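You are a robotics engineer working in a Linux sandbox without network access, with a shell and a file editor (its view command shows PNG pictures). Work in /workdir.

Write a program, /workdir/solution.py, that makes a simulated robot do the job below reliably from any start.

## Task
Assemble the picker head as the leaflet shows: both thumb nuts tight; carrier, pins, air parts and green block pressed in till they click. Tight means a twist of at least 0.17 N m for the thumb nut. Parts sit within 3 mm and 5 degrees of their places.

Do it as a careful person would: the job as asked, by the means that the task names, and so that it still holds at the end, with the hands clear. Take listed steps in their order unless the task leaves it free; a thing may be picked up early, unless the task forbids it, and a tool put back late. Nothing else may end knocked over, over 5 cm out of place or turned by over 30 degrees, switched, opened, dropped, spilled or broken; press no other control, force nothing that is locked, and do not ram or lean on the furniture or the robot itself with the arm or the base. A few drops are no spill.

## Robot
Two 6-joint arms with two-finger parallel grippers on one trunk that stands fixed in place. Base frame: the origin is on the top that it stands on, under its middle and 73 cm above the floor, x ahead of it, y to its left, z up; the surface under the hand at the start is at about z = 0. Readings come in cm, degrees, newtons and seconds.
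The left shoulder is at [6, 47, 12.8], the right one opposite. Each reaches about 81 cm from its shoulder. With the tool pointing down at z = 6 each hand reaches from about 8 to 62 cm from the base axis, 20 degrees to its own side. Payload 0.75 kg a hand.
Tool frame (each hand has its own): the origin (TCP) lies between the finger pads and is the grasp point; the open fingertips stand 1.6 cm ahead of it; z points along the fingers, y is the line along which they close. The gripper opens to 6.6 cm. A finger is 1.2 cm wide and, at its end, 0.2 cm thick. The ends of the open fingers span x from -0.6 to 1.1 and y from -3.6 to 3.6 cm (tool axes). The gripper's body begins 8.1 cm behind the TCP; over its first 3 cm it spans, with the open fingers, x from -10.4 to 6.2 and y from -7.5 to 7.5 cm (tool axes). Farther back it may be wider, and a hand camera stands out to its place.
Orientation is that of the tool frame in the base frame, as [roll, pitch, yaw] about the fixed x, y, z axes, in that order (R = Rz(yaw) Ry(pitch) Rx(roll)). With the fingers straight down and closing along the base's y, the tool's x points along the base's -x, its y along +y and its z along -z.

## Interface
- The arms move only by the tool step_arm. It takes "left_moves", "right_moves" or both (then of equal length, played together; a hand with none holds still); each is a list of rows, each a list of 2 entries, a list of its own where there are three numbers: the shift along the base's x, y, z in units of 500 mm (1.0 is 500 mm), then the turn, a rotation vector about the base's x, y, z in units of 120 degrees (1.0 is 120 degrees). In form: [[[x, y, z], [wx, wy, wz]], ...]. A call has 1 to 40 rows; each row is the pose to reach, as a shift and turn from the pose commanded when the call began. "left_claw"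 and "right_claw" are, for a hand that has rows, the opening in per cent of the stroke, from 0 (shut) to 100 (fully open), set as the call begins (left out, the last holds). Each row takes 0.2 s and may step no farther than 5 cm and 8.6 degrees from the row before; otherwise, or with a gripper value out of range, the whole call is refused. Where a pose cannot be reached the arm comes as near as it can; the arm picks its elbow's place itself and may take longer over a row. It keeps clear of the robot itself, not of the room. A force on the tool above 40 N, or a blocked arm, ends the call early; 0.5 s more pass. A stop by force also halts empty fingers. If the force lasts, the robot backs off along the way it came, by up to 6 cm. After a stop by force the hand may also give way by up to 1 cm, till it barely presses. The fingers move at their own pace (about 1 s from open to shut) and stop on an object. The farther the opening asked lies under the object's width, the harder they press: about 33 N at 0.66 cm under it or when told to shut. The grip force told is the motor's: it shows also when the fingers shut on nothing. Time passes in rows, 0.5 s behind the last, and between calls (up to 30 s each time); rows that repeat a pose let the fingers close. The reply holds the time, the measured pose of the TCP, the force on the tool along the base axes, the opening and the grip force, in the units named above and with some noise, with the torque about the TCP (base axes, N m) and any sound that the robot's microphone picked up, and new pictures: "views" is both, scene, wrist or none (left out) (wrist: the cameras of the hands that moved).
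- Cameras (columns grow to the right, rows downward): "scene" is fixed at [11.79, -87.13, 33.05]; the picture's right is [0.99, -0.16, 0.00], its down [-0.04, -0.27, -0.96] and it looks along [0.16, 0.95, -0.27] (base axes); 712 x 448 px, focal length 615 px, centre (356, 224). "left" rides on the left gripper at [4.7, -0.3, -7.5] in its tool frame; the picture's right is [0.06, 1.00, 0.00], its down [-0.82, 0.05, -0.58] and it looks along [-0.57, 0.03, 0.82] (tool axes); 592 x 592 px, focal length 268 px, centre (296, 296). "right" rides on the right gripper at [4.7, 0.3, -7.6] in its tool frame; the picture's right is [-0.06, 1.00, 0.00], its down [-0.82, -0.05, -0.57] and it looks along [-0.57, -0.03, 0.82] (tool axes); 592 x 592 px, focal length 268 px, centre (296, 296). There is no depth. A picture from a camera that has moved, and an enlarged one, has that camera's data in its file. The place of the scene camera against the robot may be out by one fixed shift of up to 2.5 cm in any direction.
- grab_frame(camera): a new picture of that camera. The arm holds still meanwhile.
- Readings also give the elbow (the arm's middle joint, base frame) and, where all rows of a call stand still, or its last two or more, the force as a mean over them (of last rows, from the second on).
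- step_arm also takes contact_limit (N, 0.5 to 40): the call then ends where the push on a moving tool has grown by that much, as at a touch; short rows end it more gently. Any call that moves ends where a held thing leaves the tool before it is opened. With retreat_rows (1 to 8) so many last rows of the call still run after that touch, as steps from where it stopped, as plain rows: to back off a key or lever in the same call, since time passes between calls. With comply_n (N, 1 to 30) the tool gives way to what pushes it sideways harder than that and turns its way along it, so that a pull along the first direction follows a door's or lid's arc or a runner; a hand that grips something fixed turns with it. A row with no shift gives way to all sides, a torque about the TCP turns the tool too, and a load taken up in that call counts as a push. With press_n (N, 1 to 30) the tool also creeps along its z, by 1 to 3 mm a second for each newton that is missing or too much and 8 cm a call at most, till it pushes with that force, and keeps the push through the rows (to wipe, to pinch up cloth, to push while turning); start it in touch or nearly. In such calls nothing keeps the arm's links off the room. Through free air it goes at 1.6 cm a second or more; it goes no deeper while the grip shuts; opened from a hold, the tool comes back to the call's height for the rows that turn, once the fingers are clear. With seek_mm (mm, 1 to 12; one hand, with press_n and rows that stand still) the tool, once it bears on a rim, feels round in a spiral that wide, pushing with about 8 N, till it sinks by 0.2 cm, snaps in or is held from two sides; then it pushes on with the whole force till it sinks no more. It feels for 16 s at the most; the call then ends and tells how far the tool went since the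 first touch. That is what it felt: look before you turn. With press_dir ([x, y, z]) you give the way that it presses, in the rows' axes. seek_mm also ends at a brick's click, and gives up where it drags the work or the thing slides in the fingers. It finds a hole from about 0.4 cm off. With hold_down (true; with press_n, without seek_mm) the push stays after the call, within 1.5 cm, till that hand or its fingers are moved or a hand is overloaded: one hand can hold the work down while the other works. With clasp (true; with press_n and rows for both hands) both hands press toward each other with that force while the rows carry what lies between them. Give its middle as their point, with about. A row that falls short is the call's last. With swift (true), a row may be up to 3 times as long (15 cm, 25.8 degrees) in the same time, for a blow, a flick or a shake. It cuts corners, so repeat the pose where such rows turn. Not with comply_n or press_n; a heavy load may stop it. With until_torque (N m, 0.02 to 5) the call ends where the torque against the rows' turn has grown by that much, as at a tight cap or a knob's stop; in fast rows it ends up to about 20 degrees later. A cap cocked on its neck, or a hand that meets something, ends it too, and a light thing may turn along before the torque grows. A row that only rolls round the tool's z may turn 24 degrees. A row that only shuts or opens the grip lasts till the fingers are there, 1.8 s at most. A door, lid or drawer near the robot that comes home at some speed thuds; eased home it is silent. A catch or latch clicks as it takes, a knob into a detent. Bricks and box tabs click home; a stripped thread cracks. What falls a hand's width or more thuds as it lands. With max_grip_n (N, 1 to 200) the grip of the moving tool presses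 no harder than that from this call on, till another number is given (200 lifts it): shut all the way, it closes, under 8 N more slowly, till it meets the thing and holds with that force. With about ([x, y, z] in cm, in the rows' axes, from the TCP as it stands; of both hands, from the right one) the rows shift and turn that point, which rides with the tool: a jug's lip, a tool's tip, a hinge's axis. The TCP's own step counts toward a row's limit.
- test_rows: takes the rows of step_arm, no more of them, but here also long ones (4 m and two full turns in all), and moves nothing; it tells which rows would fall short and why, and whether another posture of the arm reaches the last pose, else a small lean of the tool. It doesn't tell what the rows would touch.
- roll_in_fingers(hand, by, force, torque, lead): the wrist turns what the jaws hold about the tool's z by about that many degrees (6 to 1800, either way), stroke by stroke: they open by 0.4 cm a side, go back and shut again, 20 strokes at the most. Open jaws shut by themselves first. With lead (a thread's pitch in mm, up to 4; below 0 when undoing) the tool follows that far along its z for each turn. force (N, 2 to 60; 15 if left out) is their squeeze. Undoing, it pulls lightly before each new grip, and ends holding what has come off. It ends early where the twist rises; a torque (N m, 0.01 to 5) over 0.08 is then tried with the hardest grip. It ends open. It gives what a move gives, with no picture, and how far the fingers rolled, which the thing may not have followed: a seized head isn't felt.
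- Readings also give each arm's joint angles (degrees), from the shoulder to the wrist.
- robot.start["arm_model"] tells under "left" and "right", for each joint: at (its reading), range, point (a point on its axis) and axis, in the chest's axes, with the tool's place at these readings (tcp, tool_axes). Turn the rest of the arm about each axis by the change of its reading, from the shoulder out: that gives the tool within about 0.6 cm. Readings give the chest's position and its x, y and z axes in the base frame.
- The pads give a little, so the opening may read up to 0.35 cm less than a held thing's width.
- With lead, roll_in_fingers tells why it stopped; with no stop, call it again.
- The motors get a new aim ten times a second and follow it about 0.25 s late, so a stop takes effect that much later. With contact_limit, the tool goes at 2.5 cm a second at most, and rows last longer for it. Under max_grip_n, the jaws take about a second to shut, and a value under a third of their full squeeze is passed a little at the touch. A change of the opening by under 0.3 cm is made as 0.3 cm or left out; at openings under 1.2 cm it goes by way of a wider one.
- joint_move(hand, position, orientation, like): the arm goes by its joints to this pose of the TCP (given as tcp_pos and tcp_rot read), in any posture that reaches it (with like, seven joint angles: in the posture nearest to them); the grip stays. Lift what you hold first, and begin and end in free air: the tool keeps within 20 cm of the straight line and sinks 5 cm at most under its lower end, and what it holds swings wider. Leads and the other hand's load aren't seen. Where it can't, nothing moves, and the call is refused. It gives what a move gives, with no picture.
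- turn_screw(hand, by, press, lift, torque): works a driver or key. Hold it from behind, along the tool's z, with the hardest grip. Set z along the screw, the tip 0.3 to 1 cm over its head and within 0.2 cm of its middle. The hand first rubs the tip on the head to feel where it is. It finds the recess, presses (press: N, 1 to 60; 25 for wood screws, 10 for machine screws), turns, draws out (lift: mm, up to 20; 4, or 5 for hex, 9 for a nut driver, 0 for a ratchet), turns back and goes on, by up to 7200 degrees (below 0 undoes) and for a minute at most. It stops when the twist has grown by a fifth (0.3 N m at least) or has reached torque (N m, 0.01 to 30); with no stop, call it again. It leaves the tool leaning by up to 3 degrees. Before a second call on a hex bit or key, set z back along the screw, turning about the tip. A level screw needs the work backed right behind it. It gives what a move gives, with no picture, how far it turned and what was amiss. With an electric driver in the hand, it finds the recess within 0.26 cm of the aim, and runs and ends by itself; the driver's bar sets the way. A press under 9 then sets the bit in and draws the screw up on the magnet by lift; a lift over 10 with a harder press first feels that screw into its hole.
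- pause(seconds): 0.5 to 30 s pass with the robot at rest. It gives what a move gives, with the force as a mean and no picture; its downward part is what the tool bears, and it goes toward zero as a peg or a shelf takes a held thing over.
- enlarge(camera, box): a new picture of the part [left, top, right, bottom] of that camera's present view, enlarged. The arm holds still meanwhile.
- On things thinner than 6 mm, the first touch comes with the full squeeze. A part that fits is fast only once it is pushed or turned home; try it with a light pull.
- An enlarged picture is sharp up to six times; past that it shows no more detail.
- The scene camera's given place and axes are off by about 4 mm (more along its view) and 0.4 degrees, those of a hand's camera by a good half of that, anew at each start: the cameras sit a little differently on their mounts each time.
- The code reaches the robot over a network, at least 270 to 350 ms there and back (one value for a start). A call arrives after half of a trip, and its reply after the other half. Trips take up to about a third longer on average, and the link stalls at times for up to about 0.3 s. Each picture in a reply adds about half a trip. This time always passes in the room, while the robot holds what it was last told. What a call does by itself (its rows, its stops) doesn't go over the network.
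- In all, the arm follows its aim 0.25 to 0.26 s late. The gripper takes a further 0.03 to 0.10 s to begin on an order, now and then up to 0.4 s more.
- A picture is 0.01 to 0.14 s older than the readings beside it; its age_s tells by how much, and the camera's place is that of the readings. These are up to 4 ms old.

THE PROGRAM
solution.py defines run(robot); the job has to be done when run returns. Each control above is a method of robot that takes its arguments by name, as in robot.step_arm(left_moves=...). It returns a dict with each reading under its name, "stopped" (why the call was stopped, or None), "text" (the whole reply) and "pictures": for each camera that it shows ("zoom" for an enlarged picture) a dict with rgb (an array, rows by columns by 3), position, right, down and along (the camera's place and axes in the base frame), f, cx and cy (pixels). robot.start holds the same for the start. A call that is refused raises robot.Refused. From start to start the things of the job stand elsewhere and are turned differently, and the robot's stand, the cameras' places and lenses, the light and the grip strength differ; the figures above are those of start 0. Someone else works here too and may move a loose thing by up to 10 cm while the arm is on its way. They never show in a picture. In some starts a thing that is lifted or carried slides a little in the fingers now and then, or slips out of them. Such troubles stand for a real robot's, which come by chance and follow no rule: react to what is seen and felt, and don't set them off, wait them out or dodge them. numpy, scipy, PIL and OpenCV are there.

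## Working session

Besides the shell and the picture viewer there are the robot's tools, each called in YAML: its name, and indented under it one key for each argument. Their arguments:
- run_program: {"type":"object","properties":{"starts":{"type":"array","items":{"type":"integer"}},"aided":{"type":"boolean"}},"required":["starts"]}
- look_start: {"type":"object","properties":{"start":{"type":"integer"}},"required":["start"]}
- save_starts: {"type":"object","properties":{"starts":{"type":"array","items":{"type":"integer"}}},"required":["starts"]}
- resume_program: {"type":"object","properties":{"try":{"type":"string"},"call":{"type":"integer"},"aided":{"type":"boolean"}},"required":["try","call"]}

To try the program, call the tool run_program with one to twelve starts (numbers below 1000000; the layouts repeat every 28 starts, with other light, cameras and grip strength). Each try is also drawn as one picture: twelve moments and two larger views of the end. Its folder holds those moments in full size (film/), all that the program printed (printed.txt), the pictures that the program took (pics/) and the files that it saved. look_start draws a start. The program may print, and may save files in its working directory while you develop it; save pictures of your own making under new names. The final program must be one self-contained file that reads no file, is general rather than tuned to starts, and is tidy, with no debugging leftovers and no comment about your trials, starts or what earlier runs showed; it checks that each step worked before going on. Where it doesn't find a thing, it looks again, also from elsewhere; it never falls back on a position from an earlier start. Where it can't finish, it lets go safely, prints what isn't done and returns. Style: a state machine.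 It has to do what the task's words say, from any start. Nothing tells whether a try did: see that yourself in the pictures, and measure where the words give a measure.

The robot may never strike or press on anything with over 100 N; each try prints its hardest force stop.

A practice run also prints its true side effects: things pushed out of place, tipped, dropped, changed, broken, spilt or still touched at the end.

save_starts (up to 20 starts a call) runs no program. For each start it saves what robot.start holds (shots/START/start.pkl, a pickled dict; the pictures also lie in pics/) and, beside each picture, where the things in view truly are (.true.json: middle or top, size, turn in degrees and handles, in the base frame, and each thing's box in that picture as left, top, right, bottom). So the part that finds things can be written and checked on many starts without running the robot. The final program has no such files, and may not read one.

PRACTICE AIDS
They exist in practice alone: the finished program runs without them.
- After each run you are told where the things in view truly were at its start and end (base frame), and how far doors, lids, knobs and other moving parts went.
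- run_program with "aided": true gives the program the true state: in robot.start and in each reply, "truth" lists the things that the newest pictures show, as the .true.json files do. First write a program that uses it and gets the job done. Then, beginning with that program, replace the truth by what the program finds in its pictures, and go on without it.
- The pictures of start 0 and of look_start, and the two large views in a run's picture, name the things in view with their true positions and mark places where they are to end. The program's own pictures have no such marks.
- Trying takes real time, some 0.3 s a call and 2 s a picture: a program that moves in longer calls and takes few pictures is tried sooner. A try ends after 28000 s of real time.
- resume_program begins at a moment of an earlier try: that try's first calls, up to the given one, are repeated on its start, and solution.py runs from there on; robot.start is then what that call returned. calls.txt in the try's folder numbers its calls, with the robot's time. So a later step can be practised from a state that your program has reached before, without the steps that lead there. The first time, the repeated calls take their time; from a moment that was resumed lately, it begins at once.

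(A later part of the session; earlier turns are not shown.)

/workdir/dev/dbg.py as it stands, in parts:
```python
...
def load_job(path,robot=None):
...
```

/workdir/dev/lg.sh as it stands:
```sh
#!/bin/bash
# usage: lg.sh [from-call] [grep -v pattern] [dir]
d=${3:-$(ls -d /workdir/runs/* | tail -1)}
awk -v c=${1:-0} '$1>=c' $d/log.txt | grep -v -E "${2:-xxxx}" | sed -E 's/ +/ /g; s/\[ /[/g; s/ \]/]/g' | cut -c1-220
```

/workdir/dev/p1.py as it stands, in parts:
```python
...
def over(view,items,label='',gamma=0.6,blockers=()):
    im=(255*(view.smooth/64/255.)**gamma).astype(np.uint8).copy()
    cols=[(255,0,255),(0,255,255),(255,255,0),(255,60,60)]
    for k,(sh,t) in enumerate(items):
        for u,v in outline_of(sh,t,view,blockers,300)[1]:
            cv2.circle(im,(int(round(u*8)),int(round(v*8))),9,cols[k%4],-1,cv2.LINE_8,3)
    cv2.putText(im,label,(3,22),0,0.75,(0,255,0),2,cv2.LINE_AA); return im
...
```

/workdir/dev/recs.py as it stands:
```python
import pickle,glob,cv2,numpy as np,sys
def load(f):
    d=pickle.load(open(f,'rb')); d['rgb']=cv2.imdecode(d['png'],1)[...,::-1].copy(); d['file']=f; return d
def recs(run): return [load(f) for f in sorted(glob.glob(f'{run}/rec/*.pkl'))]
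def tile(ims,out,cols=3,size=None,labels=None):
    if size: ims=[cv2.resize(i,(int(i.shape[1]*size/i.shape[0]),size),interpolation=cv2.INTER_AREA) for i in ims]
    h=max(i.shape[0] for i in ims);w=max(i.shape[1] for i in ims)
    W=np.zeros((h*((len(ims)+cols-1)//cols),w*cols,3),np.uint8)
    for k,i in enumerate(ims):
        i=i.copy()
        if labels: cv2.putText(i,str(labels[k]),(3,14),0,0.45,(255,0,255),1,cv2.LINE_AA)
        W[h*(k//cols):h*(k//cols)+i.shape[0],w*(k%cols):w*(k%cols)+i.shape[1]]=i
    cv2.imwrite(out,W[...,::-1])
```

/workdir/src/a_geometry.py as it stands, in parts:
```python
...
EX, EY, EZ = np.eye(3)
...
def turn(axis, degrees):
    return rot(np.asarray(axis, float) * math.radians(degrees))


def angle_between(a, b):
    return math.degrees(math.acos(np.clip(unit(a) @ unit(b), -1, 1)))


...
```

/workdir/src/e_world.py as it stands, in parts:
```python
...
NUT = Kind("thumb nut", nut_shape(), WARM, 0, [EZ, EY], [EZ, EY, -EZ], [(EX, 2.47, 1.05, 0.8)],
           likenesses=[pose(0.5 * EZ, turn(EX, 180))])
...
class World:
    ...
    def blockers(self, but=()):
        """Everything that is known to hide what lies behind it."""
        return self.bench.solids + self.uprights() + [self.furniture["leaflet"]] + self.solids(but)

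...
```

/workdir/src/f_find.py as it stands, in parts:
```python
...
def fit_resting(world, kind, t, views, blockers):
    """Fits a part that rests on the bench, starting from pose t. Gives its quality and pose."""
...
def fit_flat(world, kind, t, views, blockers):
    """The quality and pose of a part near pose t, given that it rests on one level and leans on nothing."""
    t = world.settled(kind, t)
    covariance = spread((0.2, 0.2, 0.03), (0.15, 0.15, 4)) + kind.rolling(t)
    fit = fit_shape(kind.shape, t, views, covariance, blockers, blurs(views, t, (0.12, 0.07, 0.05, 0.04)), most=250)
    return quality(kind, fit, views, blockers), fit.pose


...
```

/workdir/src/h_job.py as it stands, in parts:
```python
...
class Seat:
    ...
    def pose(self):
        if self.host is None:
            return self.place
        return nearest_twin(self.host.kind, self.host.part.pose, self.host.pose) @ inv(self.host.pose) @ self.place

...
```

```bash
cd /workdir; for s in 12 13; do c=$(grep "passed its limit" runs/045_start$s/log.txt | awk '{print $1}'); sh dev/lg.sh $((c-9)) 'localise|agree|STEADY|PLAN' runs/045_start$s | awk -v c=$c '$1<=c+7' | cut -c1-180; echo; done; sh dev/lg.sh 86 'localise|agree|STEADY|PLAN' runs/045_start17 | awk '$1<=135' | cut -c1-180
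```

```text
 106 259s held 0.79 change [-0.02 0.01 0.09 -0.19 -0.46 -0.26] cpu 0.7
 106 259s miss [-0.01 -0.01 1.48 -0.34 -0.23 0.] TRUE-est [0.11 -0.09 -0.05] tilt 0 yaw 59.0
 106 259s INSERT air silencer 
 107 263s slide l [-4.27 -7.43 6.49] err [0.13 -0. -0.23 0.28 -0. 0.04] F [-1. 3. -2.] TRUE-est [0.06 -0. -0.01] tilt 0 yaw 60.0
 108 265s slide l [-4.27 -7.43 6.49] err [0.01 -0.03 -0.08 -0.01 0.02 -0.07] F [0. -2. -2.] TRUE-est [0.09 0.04 -0.06] tilt 0 yaw 60.0
 109 267s slide l [-4.27 -7.43 5.64] err [0.02 -0.04 0.38 -0.06 -0.38 -0.28] F [-3. 0. 10.] TRUE-est [0.07 -0.06 -0.07] tilt 1 yaw 60.0
 109 267s PRESS air silencer 
 110 269s push 4 miss [0.03 -0.07 0.79 -0.12 -0.79 -0.] F [-3. 5. 10.] TRUE-est [0.07 -0.03 -0.06] tilt 1 yaw 60.0
 111 270s push 8 miss [0.05 -0.11 0.78 -0.29 -1.14 -0.] F [-3. 5. 16.] TRUE-est [0.05 0.01 -0.05] tilt 2 yaw 59.0
 112 272s push 12 miss [0.07 -0.13 0.74 -0.57 -1.23 -0.] F [-1. -2. 20.] TRUE-est [0.03 0.03 -0.01] tilt 2 yaw 59.0
 113 274s push 16 miss [0.09 -0.13 0.7 -0.77 -1.47 0.] F [-1. -1. 23.] TRUE-est [0.11 0.03 0.03] tilt 3 yaw 59.0
 114 275s ! step_arm stopped in row 4 (left hand): the force on the tool passed its limit at 40 N (the readings are from after the stop); the commanded pose is now the measured one
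 114 275s push 20 miss [-0.05 0.02 -0.12 -0.36 -1.2 -0.] F [1. -2. 22.] TRUE-est [0.05 -0.02 0.15] tilt 0 yaw 57.0
 115 277s RELEASE air silencer 
 117 279s grip 1.96 -> 1.96 0.1
 118 282s slide l [-4.33 -7.39 10.62] err [0.07 -0.37 1.47 -1.6 -0.3 0.23] F [-0. 2. -2.] 
 118 282s VERIFY air silencer 
 120 282s seated 0.71 miss [-0.02 0.02 0.05 0.28 0.42 -0.] TRUE-est [0. 0. 0.] tilt 0 yaw 57.0 cpu 0.7
 120 282s CHOOSE air silencer 06:57
 120 282s leg air fitting right cost 8.6 final 0 pick [-2.31 -31.57 1.95] z[0.02 -0. -1.] x[-0.08 -1. -0.] open 5.0 place [-12.83 -5.71 2.81] z[0. 0. -1.] x[-0.5 -0.87 -0.] cpu 1.2
 120 282s APPROACH air fitting 

 227 624s slide l [-4.32 -7.38 6.8] err [-0.1 -0.15 0.07 -0.04 -0.14 -0.13] F [1. -2. -0.] TRUE-est [0.2 -0.05 -0.07] tilt 1 yaw 61.0
 229 624s held 0.83 change [-0. 0. 0.04 -0.12 0.36 -0.04] cpu 0.7
 229 624s miss [-0.03 -0.14 1.73 0.19 0.17 0.] TRUE-est [0.13 -0.06 -0.] tilt 1 yaw 61.0
 229 624s INSERT air silencer 
 230 628s slide l [-4.36 -7.36 6.37] err [0.03 -0.04 0.15 -0.27 -0.15 -0.04] F [4. -13. -1.] TRUE-est [0.17 -0.05 -0.09] tilt 1 yaw 61.0
 231 631s slide l [-4.36 -7.36 5.52] err [0.04 -0.08 0.42 -0.17 -0.45 -0.2] F [-1. -1. 8.] TRUE-est [0.15 -0.01 -0.02] tilt 1 yaw 61.0
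 231 631s PRESS air silencer 
 232 632s push 4 miss [0.05 -0.12 0.83 -0.18 -0.68 0.] F [-1. -1. 11.] TRUE-est [0.15 0.02 -0.] tilt 2 yaw 61.0
 233 634s push 8 miss [0.07 -0.14 0.82 -0.19 -0.79 0.] F [-1. -2. 15.] TRUE-est [0.13 0.04 0.01] tilt 4 yaw 60.0
 234 636s push 12 miss [0.03 -0.17 0.78 -0.24 -1. 0.] F [-3. 8. 17.] TRUE-est [0.17 0.07 -0.05] tilt 4 yaw 60.0
 235 637s push 16 miss [0.05 -0.14 0.73 -0.15 -1.17 0.] F [-2. 4. 22.] TRUE-est [0.15 0.04 -0.] tilt 6 yaw 60.0
 236 639s ! step_arm stopped in row 3 (left hand): the force on the tool passed its limit at 40 N (the readings are from after the stop); the commanded pose is now the measured one
 236 639s push 20 miss [-0.07 0.04 -0.08 -0.02 -0.67 -0.] F [0. -3. 0.] TRUE-est [0.17 -0.04 0.11] tilt 2 yaw 61.0
 237 640s RELEASE air silencer 
 239 642s grip 1.97 -> 1.98 0.0
 240 645s slide l [-4.51 -7.35 10.51] err [0.23 -0.48 2.06 -1.75 -0.72 -0.27] F [4. -14. 1.] 
 240 645s VERIFY air silencer 
 242 645s seated 0.74 miss [-0.02 0.02 0.05 0.07 0.43 0.] TRUE-est [0.1 0. 0.] tilt 0 yaw 61.0 cpu 0.7
 242 645s CHOOSE air silencer 07:22
 242 645s leg air fitting right cost 5.6 final 0 pick [2.89 -15.68 2.81] z[0.04 -0.24 -0.97] x[-0.15 0.96 -0.24] open 2.2 place [-10. 3.81 2.85] z[0. 0.26 -0.97] x[-0. -0.97 -0.26]
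 242 645s APPROACH air fitting 

 86 203s grip 0.00 -> 1.15 33.3
 87 206s slide r [-14.45 -25.56 7.23] err [-0.03 0.09 -0.19 0.31 0.33 0.16] F [-1. -2. -4.] TRUE-est [-0.02 0.01 -0.09] tilt 92 yaw -137.0
 87 206s CARRY air silencer 
 90 213s held 0.85 change [-0.01 -0. -0.11 0.08 0.26 0.2] cpu 0.8
 90 213s miss [-0.26 -0.33 3.5 -0.35 0.13 -0.] TRUE-est [-0.04 0.13 -0.07] tilt 0 yaw 121.0
 90 213s ALIGN air silencer 
 91 217s slide r [-3.61 -8.56 6.95] err [0.2 0.13 0.09 0.07 -0.18 -0.22] F [4. 2. -0.] TRUE-est [-0.01 0.07 -0.08] tilt 1 yaw 120.0
 92 219s slide r [-3.61 -8.56 6.95] err [0.19 0.05 0.16 0.18 -0.31 0.12] F [0. -0. -1.] TRUE-est [0. 0.14 -0.15] tilt 1 yaw 120.0
 94 219s held 0.84 change [-0.01 -0. 0.06 -0.11 -0.04 -0.07] cpu 0.7
 94 219s miss [0.18 0.1 1.8 0.29 -0.33 0.] TRUE-est [0.02 0.1 0.03] tilt 1 yaw 120.0
 94 219s INSERT air silencer 
 95 223s slide r [-3.61 -8.61 6.53] err [0.24 0.12 0.06 0.16 -0.13 -0.12] F [8. 3. -0.] TRUE-est [-0.04 0.07 -0.01] tilt 1 yaw 120.0
 96 225s slide r [-3.61 -8.61 6.53] err [0.2 0.14 0.15 0.26 -0.2 0.] F [5. 2. -2.] TRUE-est [-0. 0.06 0.] tilt 1 yaw 120.0
 97 227s slide r [-3.61 -8.61 6.53] err [0.23 0.09 0.12 0.07 -0.33 -0.05] F [2. 0. -0.] TRUE-est [-0.04 0.01 0.03] tilt 1 yaw 120.0
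 98 229s slide r [-3.61 -8.61 6.53] err [0.21 0.1 0.16 0.17 -0.26 0.03] F [2. -0. -2.] TRUE-est [-0.01 0.1 0.] tilt 1 yaw 120.0
 99 230s slide r [-3.61 -8.61 6.53] err [0.21 0.04 0.24 0.27 -0.33 0.15] F [2. -0. 0.] TRUE-est [-0.01 0.05 0.02] tilt 1 yaw 120.0
 100 233s slide r [-3.61 -8.61 5.68] err [0.28 0.07 0.51 0.34 -0.33 0.13] F [0. -3. 8.] TRUE-est [0.01 0.12 -0.] tilt 1 yaw 120.0
 100 233s PRESS air silencer 
 101 234s push 4 miss [0.29 0.09 0.94 0.44 -0.26 0.] F [-7. -5. 11.] TRUE-est [0.01 0.11 -0.01] tilt 1 yaw 120.0
 102 236s push 8 miss [0.3 0.1 0.93 0.63 -0.06 0.] F [-5. -3. 14.] TRUE-est [0. 0.1 -0.] tilt 1 yaw 120.0
 103 237s push 12 miss [0.3 0.1 0.93 0.63 -0.19 0.] F [-3. -2. 18.] TRUE-est [-0. 0.1 -0.] tilt 1 yaw 120.0
 104 238s push 16 miss [0.29 0.11 0.92 0.64 -0.38 0.] F [-3. -2. 22.] TRUE-est [0.01 0.09 0.01] tilt 1 yaw 121.0
 105 240s push 20 miss [0.29 0.11 0.92 0.75 -0.57 0.] F [-7. -4. 25.] TRUE-est [0.01 0.09 0.01] tilt 1 yaw 121.0
 106 241s push 24 miss [0.28 0.11 0.92 0.77 -0.76 0.] F [-3. -1. 29.] TRUE-est [0.02 0.09 0.01] tilt 1 yaw 121.0
 107 243s push 28 miss [0.24 0.13 0.86 0.6 -1.23 -0.] F [-6. -2. 31.] TRUE-est [-0.04 0.07 0.07] tilt 2 yaw 121.0
 108 244s push 32 miss [0.25 -0.04 0.65 0.24 -1.53 -0.] F [-4. -2. 33.] TRUE-est [-0.05 0.04 0.28] tilt 6 yaw 121.0
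 111 246s held 0.84 change [-0.25 0. -0.12 0.82 -5.4 -0.18] cpu 0.7
 111 246s miss [0.22 0. 0.89 5.58 -1.91 0.] TRUE-est [-0.02 -0. 0.04] tilt 6 yaw 121.0
 111 246s FAILED 1 Trouble('it does not click') -> recover
 111 246s RECOVER air silencer 
 113 252s slide r [-3.34 -8.68 7.41] err [0.08 0.04 0.22 -0.05 -0.12 0.18] F [-1. 0. -2.] TRUE-est [0.04 -0.04 -0.01] tilt 6 yaw 122.0
 115 252s held 0.87 change [0.02 0. -0.03 -0.09 0.05 0.02] cpu 0.6
 115 252s miss [0.38 -0.02 2.64 5.3 -2.02 -0.] TRUE-est [0.02 0.02 -0.01] tilt 6 yaw 122.0
 115 252s leg air silencer right cost 1.6 final 1 pick [-3.23 -8.66 7.63] z[-0.01 0.76 -0.65] x[0.05 -0.65 -0.76] open 6.6 place [-4.1 -7.31 5.06] z[0.5 -0.49 -0.72] x[-0.5 0.51 -0
 115 252s CARRY air silencer 
 119 264s held 0.82 change [0.02 -0. -0.07 -0.36 0.4 0.24] cpu 0.7
 119 264s miss [-0.09 0.26 3.74 0.49 -0.24 0.] TRUE-est [0.09 -0.06 -0.01] tilt 1 yaw -16.0
 119 264s ALIGN air silencer 
 120 269s slide r [-4.05 -7.34 6.74] err [0.16 0.05 0. 0.13 -0.02 -0.29] F [2. 6. 0.] TRUE-est [0.04 -0.05 -0.09] tilt 1 yaw -16.0
 122 269s held 0.83 change [-0.02 -0. 0.07 0.25 -0.52 0.06] cpu 0.7
 122 269s miss [0.19 0.01 1.67 -0.43 -0.3 0.] TRUE-est [0.01 -0.01 -0.04] tilt 1 yaw -15.0
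 122 269s INSERT air silencer 
 123 273s slide r [-4.08 -7.31 6.34] err [0.12 0.16 0.22 0.43 -0.16 -0.1] F [-2. -2. -2.] TRUE-est [0.07 -0.07 -0.05] tilt 1 yaw -15.0
 124 275s slide r [-4.08 -7.31 6.34] err [0.01 0.06 0.14 0.11 0.02 0.05] F [2. 4. -2.] TRUE-est [0.09 0.03 0.02] tilt 0 yaw -15.0
 125 277s slide r [-4.08 -7.31 5.49] err [-0.01 0.07 0.3 0.14 -0.15 0.07] F [-0. 5. 9.] TRUE-est [0.1 -0.08 0.01] tilt 1 yaw -15.0
 125 277s PRESS air silencer 
 126 278s push 4 miss [-0.01 0.08 0.72 0.07 -0.22 0.] F [-2. 0. 11.] TRUE-est [0.11 -0.08 0.01] tilt 1 yaw -15.0
 127 280s push 8 miss [-0.07 0.01 0.18 -0.18 0.02 0.] F [2. 5. 10.] TRUE-est [0.07 -0.01 -0.05] tilt 1 yaw -15.0
 128 282s ! step_arm None | heard: snap
 128 282s push 12 miss [-0.04 0.03 0.07 -0.29 -0.29 0.] F [2. 1. 17.] TRUE-est [0.04 -0.03 -0.04] tilt 1 yaw -15.0
 129 283s RELEASE air silencer 
 131 286s grip 1.99 -> 1.99 0.1
 132 289s slide r [-4.27 -7.26 10.53] err [-0.06 0.02 0.16 0.16 -0.04 -0.08] F [4. 9. 1.] 
 132 289s VERIFY air silencer 
 134 289s seated 0.74 miss [-0.04 0.04 0.08 0.02 0.19 -0.] TRUE-est [0. 0. 0.] tilt 0 yaw -15.0 cpu 0.9
 134 289s CHOOSE air silencer 06:58
 134 289s leg air fitting right cost 4.6 final 0 pick [-16.3 -33.36 1.93] z[-0. 0. -1.] x[0.57 -0.83 -0.] open 2.9 place [-13.31 -26.63 2.81] z[0. 0. -1.] x[-0.64 0.77 0.] cpu 0.8
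 134 289s APPROACH air fitting 
```

```bash
cd /workdir; cat > dev/q14.py <<'EOF'
import glob,re,sys,numpy as np
np.set_printoptions(precision=2,suppress=True)
res=[]
for d in sorted(sum([glob.glob('/workdir/runs/%s_*'%r) for r in sys.argv[1:]],[])):
    log=open(d+'/log.txt').read().split('\n')
    for i,l in enumerate(log):
        if ' INSERT ' in l:
            sl=[]
            for m in log[i+1:i+12]:
                if 'slide' not in m: break
                v=[np.array(x.split(),float) for x in re.findall(r'\[([^\]]*)\]',m)]
                if sl and abs(v[0][2]-sl[0][0][2])>0.05: break
                sl.append(v)
            if sl: res.append((np.hypot(*sl[-1][1][:2]),len(sl),d.split('/')[-1],l.split()[0],l.split('INSERT')[1],[s[1][:3] for s in sl]))
e=np.array([r[0] for r in res]); print(len(e),np.percentile(e,[50,75,90,95,99]),np.bincount([r[1] for r in res]))
for r in sorted(res,key=lambda r:-r[0])[:22]: print('%.2f'%r[0],*r[1:5],*r[5])
EOF
python dev/q14.py 044 045
```

```text
318 [0.05 0.07 0.08 0.11 0.16] [  0 127  88  51  18  34]
0.21 5 045_start17 94  air silencer  [0.24 0.12 0.06] [0.2  0.14 0.15] [0.23 0.09 0.12] [0.21 0.1  0.16] [0.21 0.04 0.24]
0.18 5 045_start3 122  air fitting  [ 0.15 -0.02  0.38] [ 0.13 -0.08 -0.01] [ 0.15 -0.02 -0.11] [0.07 0.07 0.36] [ 0.17 -0.05  0.04]
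0.17 5 045_start15 130  air fitting  [ 0.12 -0.11 -0.03] [0.05 0.16 0.36] [0.02 0.12 0.36] [0.06 0.12 0.31] [-0.07  0.16  0.37]
0.16 5 045_start15 198  code reader  [0.17 0.05 0.02] [0.19 0.02 0.25] [0.08 0.08 0.16] [-0.03  0.18 -0.47] [-0.04  0.16 -0.43]
0.16 5 045_start12 682  pin carrier  [-0.08 -0.05 -0.39] [ 0.   -0.14  0.15] [ 0.08 -0.01 -0.05] [-0.19 -0.11 -0.17] [-0.13 -0.1  -0.01]
0.16 5 045_start12 156  air fitting  [ 0.2  -0.11  0.37] [ 0.17 -0.09 -0.02] [ 0.15 -0.08  0.08] [ 0.15 -0.08  0.12] [ 0.15 -0.04  0.1 ]
0.15 1 045_start12 311  insulating plate  [ 0.15  0.03 -0.15]
0.15 5 045_start12 824  pin  [ 0.03  0.08 -0.16] [ 0.04  0.09 -0.17] [ 0.04  0.06 -0.24] [-0.03  0.09 -0.08] [ 0.14 -0.04 -0.07]
0.14 5 045_start15 164  green block  [ 0.13 -0.01 -0.18] [ 0.17 -0.04  0.23] [ 0.01 -0.17 -0.29] [-0.04 -0.17 -0.24] [-0.06 -0.13 -0.2 ]
0.14 5 044_start9 468  piston  [-0.07 -0.07  0.06] [-0.07 -0.07  0.08] [-0.05 -0.07  0.08] [-0.08  0.01 -0.05] [-0.05  0.13 -0.03]
0.13 5 044_start2 510  thumb nut  [0.16 0.16 0.16] [ 0.16  0.11 -0.13] [ 0.14 -0.01  0.21] [0.07 0.   0.28] [ 0.09  0.1  -0.01]
0.12 1 044_start4 300  insulating plate  [-0.02  0.12 -0.48]
0.12 5 045_start15 664  pin  [ 0.24 -0.01  0.29] [ 0.01  0.12 -0.04] [ 0.08  0.01 -0.08] [-0.09  0.13  0.13] [-0.05  0.11  0.13]
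0.11 5 045_start11 219  insulating plate  [ 0.04  0.01 -0.2 ] [0.08 0.   0.48] [ 0.12 -0.05  0.09] [ 0.11 -0.07  0.04] [ 0.08 -0.08 -0.01]
0.11 5 045_start9 754  pin  [ 0.03 -0.05 -0.28] [ 0.08 -0.07  0.05] [ 0.1  -0.11 -0.11] [ 0.15 -0.19  0.15] [ 0.11  0.02 -0.05]
0.11 5 045_start16 738  pin carrier  [-0.06  0.02 -0.35] [ 0.08 -0.12 -0.37] [ 0.04 -0.07 -0.33] [ 0.01 -0.08 -0.28] [ 0.1  -0.04 -0.29]
0.11 5 045_start13 436  cylinder block  [ 0.05 -0.07  0.07] [ 0.07 -0.09  0.08] [-0.09 -0.04 -0.05] [-0.08 -0.02 -0.01] [ 0.08 -0.07  0.03]
0.10 5 044_start8 256  cylinder block  [-0.13 -0.09  0.02] [ 0.05 -0.08 -0.04] [ 0.04 -0.09 -0.03] [ 0.03 -0.08  0.01] [ 0.1  -0.02  0.03]
0.10 5 044_start3 396  spring  [-0.05  0.06  0.04] [-0.03  0.13 -0.06] [ 0.01  0.09 -0.04] [-0.04 -0.07  0.08] [-0.1   0.01 -0.03]
0.10 5 044_start5 293  cylinder block  [ 0.01 -0.03  0.51] [-0.01  0.03  0.27] [-0.02  0.01  0.31] [ 0.02 -0.04  0.33] [-0.07 -0.07  0.29]
0.09 5 045_start15 362  end plate  [ 0.05 -0.01 -0.35] [ 0.01  0.03 -0.35] [ 0.03  0.19 -0.2 ] [0.09 0.01 0.11] [-0.07 -0.06  0.04]
0.09 5 045_start16 566  thumb nut  [-0.05 -0.02 -0.48] [ 0.06  0.02 -0.23] [ 0.06 -0.06  0.12] [ 0.08 -0.03 -0.13] [ 0.05 -0.07 -0.2 ]
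```

```bash
cd /workdir; w(){ sh dev/lg.sh $2 'localise|agree|STEADY|PLAN' runs/045_start$1 | awk -v c=$3 '$1<=c' | cut -c1-190; echo; }; w 3 227 250; w 3 352 395; w 9 392 412
```

```text
 229 503s recognise cylinder block 0.86 [-19.62 19.72 2.8] z[-0.09 0.01 1.] x[0.13 0.99 -0.] TRUE-est [-0.1 -0. 0.] tilt 5 yaw -7.0 cpu 1.6
 229 503s leg cylinder block left cost 0.0 final 1 pick [-19.4 19.69 4.02] z[0.09 -0.01 -1.] x[-0.99 0.13 -0.09] open 6.6 place [0. 0.33 6.9] z[0. 0. -1.] x[0. -1. 0.] cpu 0.0
 229 503s GRASP cylinder block 
 230 507s grip 6.60 -> 6.59 0.1
 231 510s slide l [-19.4 19.69 6.02] err [-0.04 0.01 0.04 -0.08 0.14 0.08] F [-1. 3. 1.] 
 232 512s slide l [-19.4 19.69 4.72] err [0. -0.1 0. 0.03 -0.1 0.05] F [1. -6. -0.] 
 233 514s slide l [-19.4 19.69 4.02] err [-0.03 0.04 -0.02 0.03 0.06 0.18] F [1. -4. -0.] 
 234 515s grip 0.00 -> 5.17 33.1
 235 518s ! step_arm stopped in row 6 (left hand): the held thing left the tool; the commanded pose is now the measured one | stopped in row 6 (left hand): the held thing left the tool; the 
 235 518s FAILED 1 Trouble('stopped in row 6 (left hand): the held thing left the tool; the commanded pose is now the measured one') -> recover
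 235 518s RECOVER cylinder block 
 237 521s grip 0.80 -> 0.80 0.1
 238 523s slide l [-19.43 19.6 13.36] err [0.09 -0.07 0.13 -0.81 -0.2 -0.18] F [-2. 6. -6.] 
 238 523s SEARCH cylinder block 
 240 526s sightings cylinder block 0.89[-19.7 19.6 2.9] 0.56[-12.8 18.7 3.8] 0.53[-24.4 20.3 2.3] 0.44[-10.4 23.6 3.7] cpu 4
 243 542s recognise cylinder block 0.87 [-19.75 19.73 2.84] z[-0.08 -0. 1.] x[0.13 0.99 0.01] TRUE-est [-0.1 -0. -0.] tilt 5 yaw -8.0 cpu 1.2
 243 542s leg cylinder block left cost 0.2 final 1 pick [-20.18 19.77 4.] z[0.08 0. -1.] x[0.99 -0.13 0.08] open 6.6 place [0. -0.33 6.9] z[0. 0. -1.] x[0. 1. 0.] cpu 0.0
 243 542s APPROACH cylinder block 
 247 556s recognise cylinder block 0.85 [-19.75 19.73 2.83] z[-0.09 -0. 1.] x[0.13 0.99 0.01] TRUE-est [-0. -0. -0.] tilt 5 yaw -8.0 cpu 1.3
 247 556s leg cylinder block left cost 0.0 final 1 pick [-20.18 19.78 4.] z[0.09 0. -1.] x[0.99 -0.13 0.08] open 6.6 place [0. 0.33 6.9] z[0. 0. -1.] x[0. -1. 0.] cpu 0.0
 247 556s GRASP cylinder block 
 248 561s grip 6.60 -> 6.55 0.1
 249 563s slide l [-20.18 19.78 6.] err [-0.01 -0.05 -0.01 0.48 0. 0.1] F [2. -2. -2.] 
 250 565s slide l [-20.18 19.78 4.7] err [0.05 -0.05 0.05 0.18 0.15 0.15] F [1. -3. 1.] 

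 352 768s held 0.75 change [0. -0. -0. -0.01 -0.04 0.05] cpu 0.3
 352 768s miss [-0. -0.03 3.26 -0.16 0.09 -0.08] TRUE-est [0. -0.07 0.04] tilt 0 yaw 90.0
 353 772s slide l [-0.02 0.31 11.01] err [0.01 0.01 0.04 -0.1 0.1 0.18] F [1. -2. 5.] TRUE-est [-0.01 -0.11 0.06] tilt 0 yaw 90.0
 355 772s held 0.74 change [-0. 0. 0.01 0.05 -0.13 -0.08] cpu 0.3
 355 772s miss [0.01 0. 1.53 0.03 0.06 0.24] TRUE-est [-0.01 -0.1 0.07] tilt 0 yaw 90.0
 356 775s slide l [-0.01 0.31 9.82] err [0.03 -0.01 0.24 -0.09 0.08 0.16] F [2. -3. 10.] TRUE-est [-0.03 -0.08 0.06] tilt 0 yaw 90.0
 356 775s RELEASE end plate 
 358 778s grip 5.93 -> 5.93 0.0
 359 780s slide l [0.01 0.29 15.58] err [-0.01 0.02 -0.03 -0.06 -0.09 0.24] F [-1. 2. -4.] 
 359 780s VERIFY end plate 
 361 780s seated 0.74 miss [0.03 -0.07 0.53 0.1 0.95 0.25] TRUE-est [0. -0.1 0.6] tilt 1 yaw 90.0 cpu 0.5
 364 786s seated 0.76 miss [0.04 -0.09 0.58 0.04 0.95 0.18] TRUE-est [0. -0.1 0.6] tilt 1 yaw 90.0 cpu 1.0
 364 786s FAILED 1 'it sits badly' -> steady
 364 786s leg end plate left cost 0.2 final 1 pick [0.06 0.23 9.98] z[-0.02 0. -1.] x[0. -1. -0.] open 6.6 place [0. -0.33 9.8] z[0. 0. -1.] x[0. 1. 0.] cpu 0.0
 364 786s APPROACH end plate 
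 367 792s recognise end plate 0.67 [0.05 -0.09 8.94] z[0.02 0.01 1.] x[1. 0. -0.02] TRUE-est [-0. -0. 0.1] tilt 1 yaw 90.0 cpu 1.1
 367 792s leg end plate left cost 0.0 final 1 pick [0.07 0.25 10.24] z[-0.02 -0.01 -1.] x[0. -1. 0.01] open 6.6 place [0. -0.33 10.1] z[0. -0. -1.] x[0. 1. -0.] cpu 0.0
 367 792s GRASP end plate 
 368 795s grip 6.60 -> 6.59 0.2
 369 798s slide l [0.07 0.25 12.24] err [0.03 -0.01 -0.06 -0.11 0.16 0.2] F [6. -6. 2.] 
 370 800s slide l [0.07 0.25 10.94] err [-0.07 -0.02 0.07 0.07 -0.13 0.01] F [5. -7. 1.] 
 371 802s slide l [0.07 0.25 10.24] err [0. 0.02 -0.03 -0.03 -0.02 0.04] F [-1. 2. -4.] 
 372 804s grip 0.00 -> 5.13 32.8
 373 806s ! step_arm stopped in row 5 (left hand): the held thing left the tool; the commanded pose is now the measured one | stopped in row 5 (left hand): the held thing left the tool; the 
 373 806s FAILED 2 Trouble('stopped in row 5 (left hand): the held thing left the tool; the commanded pose is now the measured one') -> recover
 373 806s RECOVER end plate 
 375 809s grip 0.80 -> 0.80 0.0
 376 812s slide l [0.1 0.16 21.05] err [-0.02 -0.06 1.07 -1.19 -0.78 -0.13] F [-4. 5. -5.] 
 376 812s VERIFY end plate 
 378 812s seated 0.75 miss [-0.03 0. -0.17 0.96 -0.61 0.05] TRUE-est [0. 0. 0.] tilt 0 yaw 90.0 cpu 0.4
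 378 812s CHOOSE end plate 07:05
 378 812s leg thumb nut right cost 1.3 final 1 pick [-11.28 -20.78 2.69] z[-0.13 -0.02 -0.99] x[0.98 0.16 -0.13] open 4.0 place [-0.06 -4.6 11.24] z[0.07 0.12 -0.99] x[-0.5 -0.86 -0.14] cpu 
 378 812s leg thumb nut left cost 0.2 final 1 pick [-9.2 13.03 2.66] z[-0. -0. -1.] x[0.07 1. -0.] open 4.0 place [0. -4.5 11.25] z[0. 0. -1.] x[0. 1. 0.] cpu 0.0
 378 812s APPROACH thumb nut 
 381 822s recognise thumb nut 0.83 [-9.22 13.05 1.61] z[0. -0. 1.] x[1. -0.09 -0.] TRUE-est [0. -0. -0.] tilt 0 yaw -34.0 cpu 2.5
 381 822s leg thumb nut left cost 0.0 final 1 pick [-9.22 13.05 2.66] z[-0. 0. -1.] x[0.09 1. 0.] open 4.0 place [0. -4.5 11.25] z[0. 0. -1.] x[0. 1. 0.] cpu 0.0
 381 822s GRASP thumb nut 
 382 827s grip 3.97 -> 4.01 0.1
 383 830s slide l [-9.22 13.05 4.66] err [0.01 0.05 0.03 0.04 -0.14 -0.16] F [-3. 6. -3.] 
 384 832s slide l [-9.22 13.05 3.36] err [-0.01 -0.01 0.07 -0.1 0.02 0.23] F [-0. 2. -2.] 
 385 834s slide l [-9.22 13.05 2.66] err [0.03 -0.06 -0.03 -0.12 0.07 0.07] F [3. -3. -1.] 
 386 835s grip 0.00 -> 2.39 32.9
 387 838s slide l [-9.18 12.95 7.52] err [-0.01 0.03 0.01 -0.11 -0.02 0.28] F [-2. 2. -5.] TRUE-est [-0.02 0.03 -0.01] tilt 1 yaw -33.0
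 387 838s CARRY thumb nut 
 390 842s held 0.75 change [-0.05 0.01 0.05 0.73 0.46 0.99] cpu 0.6
 390 842s miss [-0.08 -0.13 4. 0.43 0.98 0.] TRUE-est [-0.02 0.03 -0.] tilt 1 yaw -29.0
 390 842s ALIGN thumb nut 
 391 846s slide l [-0.02 -4.53 12.77] err [-0.02 -0.07 -0.06 -0.08 -0.11 -0.1] F [5. -7. 0.] TRUE-est [0.02 0.07 0.06] tilt 1 yaw -29.0
 393 846s held 0.72 change [-0. 0. 0.01 0.09 -0. 0.86] cpu 0.7
 393 846s miss [-0.01 -0.06 2.04 -0.07 0. 0.] TRUE-est [0.01 0.06 0.06] tilt 1 yaw -29.0
 393 846s INSERT thumb nut 
 394 850s slide l [-0.03 -4.53 12.33] err [-0.06 -0.04 -0.04 -0.08 -0.1 -0.04] F [-3. 4. -4.] TRUE-est [-0.04 0.04 0.09] tilt 1 yaw -29.0
 395 852s slide l [-0.03 -4.53 11.48] err [-0.02 0. -0.05 -0.19 -0.1 0.08] F [1. -2. 5.] TRUE-est [0.02 0.1 0.05] tilt 1 yaw -29.0

 393 876s recognise end plate 0.81 [-3.09 21.43 2.06] z[-0.03 -0.01 1.] x[1. -0. 0.03] TRUE-est [-0. 0.1 -0.1] tilt 0 yaw -90.0 cpu 1.0
 393 876s leg end plate left cost 0.0 final 1 pick [-3.13 21.09 3.35] z[0.03 0.01 -1.] x[0. 1. 0.01] open 6.6 place [0. -0.33 10.1] z[0. -0. -1.] x[0. 1. -0.] cpu 0.0
 393 876s GRASP end plate 
 394 882s grip 6.60 -> 6.60 0.1
 395 884s slide l [-3.13 21.09 5.35] err [0. 0.13 -0.12 0.37 0.12 -0.11] F [-4. 2. -4.] 
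 396 886s slide l [-3.13 21.09 4.05] err [-0.12 0.05 -0.13 0.27 0.31 -0.1] F [3. -3. -0.] 
 397 888s slide l [-3.13 21.09 3.35] err [-0.09 0.03 0.03 -0.02 0. -0.1] F [-2. 1. -1.] 
 398 890s grip 0.00 -> 5.13 33.5
 399 892s ! step_arm stopped in row 6 (left hand): the held thing left the tool; the commanded pose is now the measured one | stopped in row 6 (left hand): the held thing left the tool; the 
 399 892s FAILED 1 Trouble('stopped in row 6 (left hand): the held thing left the tool; the commanded pose is now the measured one') -> recover
 399 892s RECOVER end plate 
 401 895s grip 0.80 -> 0.80 0.1
 402 898s slide l [-3.14 20.93 13.44] err [0.24 -0.1 0.46 -0.49 -0.8 0.09] F [-4. 3. -5.] 
 402 898s SEARCH end plate 
 404 901s sightings end plate 0.83[-3.1 21.4 2.1] 0.48[2.1 25.1 2.1] 0.44[0.1 28.2 2.7] 0.31[-1.4 12.1 9.] cpu 5
 407 916s recognise end plate 0.84 [-3.06 21.4 2.04] z[0. -0. 1.] x[1. 0. -0.] TRUE-est [-0. -0. -0.] tilt 0 yaw -90.0 cpu 0.8
 407 916s leg end plate left cost 0.2 final 1 pick [-3.06 21.73 3.04] z[-0. 0. -1.] x[0. -1. -0.] open 6.6 place [0. -0.33 9.8] z[0. 0. -1.] x[0. 1. 0.] cpu 0.0
 407 916s APPROACH end plate 
 410 926s recognise end plate 0.78 [-3.07 21.45 2.02] z[0. 0.01 1.] x[1. -0. -0.] TRUE-est [-0. -0.1 -0.] tilt 0 yaw -90.0 cpu 1.0
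 410 926s leg end plate left cost 0.0 final 1 pick [-3.07 21.79 3.02] z[-0. -0.01 -1.] x[-0. -1. 0.01] open 6.6 place [0. -0.33 9.8] z[0. 0. -1.] x[0. 1. 0.] cpu 0.0
 410 926s GRASP end plate 
 411 930s grip 6.60 -> 6.60 0.1
 412 933s slide l [-3.07 21.79 5.02] err [-0.01 0.02 -0.1 0.28 0.06 -0.28] F [-4. 1. -3.] 
```

```bash
cd /workdir; w(){ sh dev/lg.sh $2 'localise|agree|STEADY|PLAN' runs/045_start$1 | awk -v c=$3 '$1<=c' | cut -c1-190; echo; }; w 9 530 625 | grep -v slide
```

```text
 530 1312s twist 0.38 q6 -59 [-0.07 -4.48 10.82] F [-6. 10. -1.] 2.33 TRUE-est [0. 0. -0.] tilt 0 yaw 18.0
 530 1312s RELEASE thumb nut 
 532 1315s grip 3.13 -> 3.14 0.0
 533 1318s VERIFY thumb nut 
 535 1318s seated 0.86 miss [0.03 0.01 -0.15 -0.04 1. -0.] TRUE-est [0. 0. -0.] tilt 0 yaw 18.0 cpu 0.8
 535 1318s CHOOSE thumb nut 07:30
 535 1318s leg thumb nut left cost 0.2 final 1 pick [-21.34 9.28 1.83] z[0. 0. -1.] x[-0.77 -0.64 -0.01] open 4.0 place [0. 4.5 11.25] z[0. 0. -1.] x[0. 1. 0.] cpu 0.0
 535 1318s APPROACH thumb nut 
 538 1325s recognise thumb nut 0.75 [-21.24 9.43 0.91] z[-0.16 -0.19 0.97] x[0.99 -0.01 0.16] TRUE-est [-0.2 -0.1 -0.1] tilt 180 yaw -68.0 cpu 1.8
 538 1325s leg thumb nut left cost 0.1 final 1 pick [-21.42 9.23 1.92] z[0.16 0.19 -0.97] x[-0.64 -0.73 -0.25] open 4.0 place [0. 4.5 11.25] z[0. 0. -1.] x[0. 1. 0.] cpu 0.0
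 538 1325s GRASP thumb nut 
 539 1330s grip 3.97 -> 3.93 0.1
 543 1338s grip 0.00 -> 2.38 33.2
 544 1341s CARRY thumb nut 
 547 1349s held 0.77 change [0.25 0.01 0.56 0.27 15.77 0.26] cpu 0.5
 547 1349s miss [-0.09 0.29 3.34 16.15 0.52 -0.] TRUE-est [-0.01 -0.09 0.56] tilt 165 yaw 154.0
 547 1349s ALIGN thumb nut 
 550 1353s held 0.84 change [-0.13 0.01 -0.53 114.28 134.26 -30.64] cpu 0.6
 550 1353s miss [0.18 0.04 2.84 154.82 88.78 0.] TRUE-est [0.02 0.06 -0.04] tilt 178 yaw 153.0
 550 1353s FAILED 1 Trouble('the hand has no room at the seat') -> recover
 550 1353s RECOVER thumb nut 
 553 1357s held 0.85 change [0. -0. -0. -0.17 -0.02 -0.23] cpu 0.5
 553 1357s miss [0.18 0.05 2.87 148.36 99.1 0.] TRUE-est [0.02 0.05 -0.07] tilt 178 yaw 153.0
 553 1357s LAY_ASIDE thumb nut 
 558 1371s grip 3.18 -> 3.18 0.1
 559 1374s FAILED 2 'it had to be laid aside' -> search
 559 1374s SEARCH thumb nut 
 564 1388s recognise thumb nut 0.82 [-12.95 9. 1.62] z[-0.01 0. -1.] x[-1. -0. 0.01] TRUE-est [0.1 -0. -0.] tilt 180 yaw 154.0 cpu 1.3
 564 1388s leg thumb nut left cost 14.2 final 0 pick [-13.37 9.24 2.01] z[0.52 -0.3 -0.8] x[0.69 -0.4 0.6] open 4.0 place [-12.67 18.19 2.55] z[-0.69 -0.4 -0.61] x[0.53 0.3 -0.79] cpu 4.0
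 564 1388s APPROACH thumb nut 
 567 1401s recognise thumb nut 0.86 [-12.94 8.98 1.65] z[-0.01 -0. -1.] x[-1. -0.03 0.01] TRUE-est [0. 0. -0.] tilt 180 yaw 154.0 cpu 1.4
 567 1401s leg thumb nut left cost 13.4 final 0 pick [-12.53 9.24 2.03] z[-0.52 -0.32 -0.79] x[-0.67 -0.42 0.61] open 4.0 place [-12.67 18.19 2.55] z[-0.69 -0.4 -0.61] x[0.53 0.3 -0.79] cpu 
 567 1401s APPROACH thumb nut 
 571 1422s recognise thumb nut 0.88 [-12.94 8.97 1.63] z[-0. -0. -1.] x[-1. -0.05 0.] TRUE-est [0. 0. -0.] tilt 180 yaw 154.0 cpu 1.4
 571 1422s leg thumb nut left cost 13.7 final 0 pick [-12.61 9.33 2.01] z[-0.41 -0.45 -0.79] x[-0.53 -0.59 0.61] open 4.0 place [-12.67 18.19 2.55] z[-0.69 -0.4 -0.61] x[0.53 0.3 -0.79] cpu 
 571 1422s GRASP thumb nut 
 572 1430s grip 3.97 -> 3.98 0.1
 579 1445s grip 0.00 -> 2.33 33.1
 580 1447s CARRY thumb nut 
 581 1456s SET_DOWN thumb nut 
 583 1456s held 0.83 change [0. 0.01 0.04 0.74 0.51 -0.95] cpu 0.4
 583 1456s miss [-13.31 13.29 -4.56 44.42 -78.48 0.] TRUE-est [0.11 0.11 -0.04] tilt 90 yaw -60.0
 587 1465s grip 3.13 -> 3.14 0.1
 588 1468s leg thumb nut left cost 5.5 final 0 pick [-13.74 17.54 2.65] z[0.61 0.35 -0.71] x[-0.61 -0.36 -0.71] open 4.0 place [-13.49 9.28 2.45] z[0.61 -0.35 -0.71] x[0.61 -0.35 0.71] cpu 1
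 588 1468s APPROACH thumb nut 
 592 1482s recognise thumb nut 0.75 [-12.88 18.08 2.] z[-0.87 -0.49 -0.] x[0.34 -0.6 -0.72] TRUE-est [-0.1 -0.1 -0.] tilt 90 yaw -60.0 cpu 1.1
 592 1482s leg thumb nut left cost 5.9 final 0 pick [-13.6 17.68 2.56] z[0.62 0.35 -0.7] x[-0.61 -0.34 -0.71] open 4.0 place [-13.49 9.28 2.45] z[0.61 -0.35 -0.71] x[0.61 -0.35 0.71] cpu 1.8
 592 1482s GRASP thumb nut 
 593 1488s grip 3.97 -> 3.93 0.1
 598 1499s grip 0.00 -> 2.33 32.6
 599 1502s CARRY thumb nut 
 600 1510s SET_DOWN thumb nut 
 602 1510s held 0.87 change [-0.08 0.01 0.19 -0.16 7.95 0.15] cpu 0.5
 602 1510s miss [-12.75 4.41 -5.35 -3.65 -6.77 -0.] TRUE-est [-0.15 0.09 0.25] tilt 0 yaw 44.0
 606 1520s grip 3.13 -> 3.14 0.1
 607 1522s leg thumb nut left cost 0.3 final 1 pick [-13.04 9.06 2.54] z[0. 0. -1.] x[0.29 0.96 0.] open 4.0 place [0. 4.5 11.25] z[0. 0. -1.] x[0. -1. 0.] cpu 0.1
 607 1522s APPROACH thumb nut 
 610 1528s recognise thumb nut 0.83 [-13.26 9.19 1.59] z[0. -0. 1.] x[0.96 0.27 -0.] TRUE-est [-0. 0. 0.] tilt 0 yaw 43.0 cpu 1.1
 610 1528s leg thumb nut left cost 0.0 final 1 pick [-13.26 9.18 2.64] z[-0. 0. -1.] x[0.24 0.97 0.] open 4.0 place [0. 4.5 11.25] z[0. 0. -1.] x[-0.26 0.97 0.] cpu 0.0
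 610 1528s GRASP thumb nut 
 611 1532s grip 3.97 -> 3.93 0.1
 615 1541s grip 0.00 -> 2.38 32.6
 616 1544s CARRY thumb nut 
 619 1547s held 0.69 change [0. 0.01 0.01 -0.09 1.02 -0.95] cpu 0.7
 619 1547s miss [0.08 0. 4.03 1.11 0.26 0.] TRUE-est [0.02 -0. 0.07] tilt 0 yaw 73.0
 619 1547s ALIGN thumb nut 
 622 1551s held 0.73 change [-0. 0. 0. 0.17 -0.13 -2.01] cpu 0.7
 622 1551s miss [-0.02 0.01 2.07 -0.28 0.23 -0.] TRUE-est [0.02 -0.01 0.03] tilt 1 yaw 73.0
 622 1551s INSERT thumb nut 
 625 1559s SCREW thumb nut 
```

```bash
cd /workdir; cat > dev/q15.py <<'EOF'
exec(open('/workdir/dev/p1.py').read())
import sys
ims=[]
for d in sorted(glob.glob('/workdir/runs/045_*')):
  for f in sorted(glob.glob(d+'/st/*_grasp.pkl')):
    c=int(f.split('/')[-1][:4])
    if not any(l.split()[:1]==[str(c)] and 'GRASP thumb' in l for l in open(d+'/log.txt')): continue
    j=load_job(f)[0]; p=j.part; w=j.world; bl=w.blockers([p]); views=p.views
    tr=[l for l in open(d+'/log.txt') if l.split()[:1]==[str(c)] and 'recognise' in l][-1].split('TRUE-est')[1].split('yaw')[0]
    if abs(p.pose[2,2])<0.8: continue
    up=pose(p.pose[:3,3]); dn=pose(p.pose[:3,3],turn(EX,180))
    a=fit_flat(w,NUT,up,views,bl); b=fit_flat(w,NUT,dn,views,bl); a2=fit_resting(w,NUT,a[1],views,bl); b2=fit_resting(w,NUT,b[1],views,bl)
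    print(d[-7:],c,len(views),'z',p.pose[:3,2],tr,'up %.2f %.2f dn %.2f %.2f'%(a[0],a2[0],b[0],b2[0]),'slants',[round(angle_between(v.pose[:3,3]-p.pose[:3,3],EZ)) for v in views])
    if d.endswith('t9'): ims+=[over(v,[(NUT.shape,a[1]),(NUT.shape,b[1])],str(c)) for v in views]
tile(ims,'/workdir/pics/a.png',3,480)
EOF
timeout 560 python -u dev/q15.py
```

```text
start11 368 2 z [ 0.12 -0.    0.99]  [ 0.3 -0.1 -0.5] tilt 0  up 0.75 0.72 dn 0.53 0.51 slants [13, 24]
start11 501 2 z [0.01 0.   1.  ]  [-0.1 -0.   0. ] tilt 0  up 0.85 0.85 dn 0.65 0.60 slants [17, 18]
start12 451 2 z [-0.5  -0.1   0.86]  [-0.   0.1 -0. ] tilt 29  up 0.80 0.86 dn 0.64 0.66 slants [6, 2]
start12 563 2 z [0. 0. 1.]  [-0. -0.  0.] tilt 0  up 0.86 0.87 dn 0.64 0.65 slants [16, 18]
start13 547 2 z [-0.   -0.01  1.  ]  [ 0.1 -0.  -0.1] tilt 0  up 0.78 0.78 dn 0.41 0.44 slants [31, 20]
start13 647 2 z [-0.    0.01  1.  ]  [-0.  -0.1  0. ] tilt 0  up 0.90 0.90 dn 0.61 0.59 slants [16, 24]
start14 441 2 z [-0.02  0.01  1.  ]  [-0.  -0.  -0.1] tilt 0  up 0.74 0.75 dn 0.37 0.35 slants [29, 20]
start14 542 2 z [-0.09  0.    1.  ]  [-0.  0. -0.] tilt 7  up 0.76 0.86 dn 0.54 0.50 slants [18, 29]
start15 383 2 z [0.01 0.   1.  ]  [-0.  0.  0.] tilt 0  up 0.86 0.86 dn 0.56 0.55 slants [6, 23]
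start15 498 2 z [-0.09  0.01  1.  ]  [-0.1  0.1  0. ] tilt 6  up 0.78 0.86 dn 0.56 0.58 slants [19, 23]
start16 452 2 z [-0.01  0.    1.  ]  [-0.  0. -0.] tilt 0  up 0.86 0.86 dn 0.61 0.57 slants [28, 19]
start16 550 2 z [-0. -0.  1.]  [0. 0. 0.] tilt 0  up 0.79 0.80 dn 0.52 0.52 slants [3, 25]
start17 436 2 z [0.   0.01 1.  ]  [-0.  0. -0.] tilt 0  up 0.84 0.85 dn 0.61 0.58 slants [24, 20]
start17 539 2 z [-0. -0.  1.]  [ 0.  0. -0.] tilt 0  up 0.83 0.84 dn 0.55 0.57 slants [18, 25]
_start3 381 2 z [ 0. -0.  1.]  [ 0. -0. -0.] tilt 0  up 0.84 0.82 dn 0.64 0.61 slants [27, 19]
_start3 475 2 z [-0.01  0.    1.  ]  [ 0.  0. -0.] tilt 0  up 0.91 0.93 dn 0.69 0.71 slants [11, 9]
_start7 411 2 z [-0. -0.  1.]  [ 0.  0. -0.] tilt 0  up 0.83 0.84 dn 0.63 0.64 slants [22, 21]
_start7 513 2 z [0. 0. 1.]  [-0.1 -0.   0. ] tilt 0  up 0.86 0.86 dn 0.52 0.55 slants [29, 4]
_start7 530 1 z [ 0. -0.  1.]  [-0.  0.  0.] tilt 0  up 0.80 0.82 dn 0.54 0.56 slants [18]
_start9 441 2 z [ 0.   -0.01  1.  ]  [ 0. -0. -0.] tilt 0  up 0.78 0.72 dn 0.54 0.54 slants [13, 18]
_start9 538 2 z [-0.16 -0.19  0.97]  [-0.2 -0.1 -0.1] tilt 180  up 0.63 0.75 dn 0.76 0.76 slants [9, 20]
_start9 571 2 z [-0. -0. -1.]  [ 0.  0. -0.] tilt 180  up 0.64 0.69 dn 0.88 0.88 slants [4, 5]
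_start9 610 1 z [ 0. -0.  1.]  [-0.  0.  0.] tilt 0  up 0.83 0.72 dn 0.58 0.63 slants [18]
```

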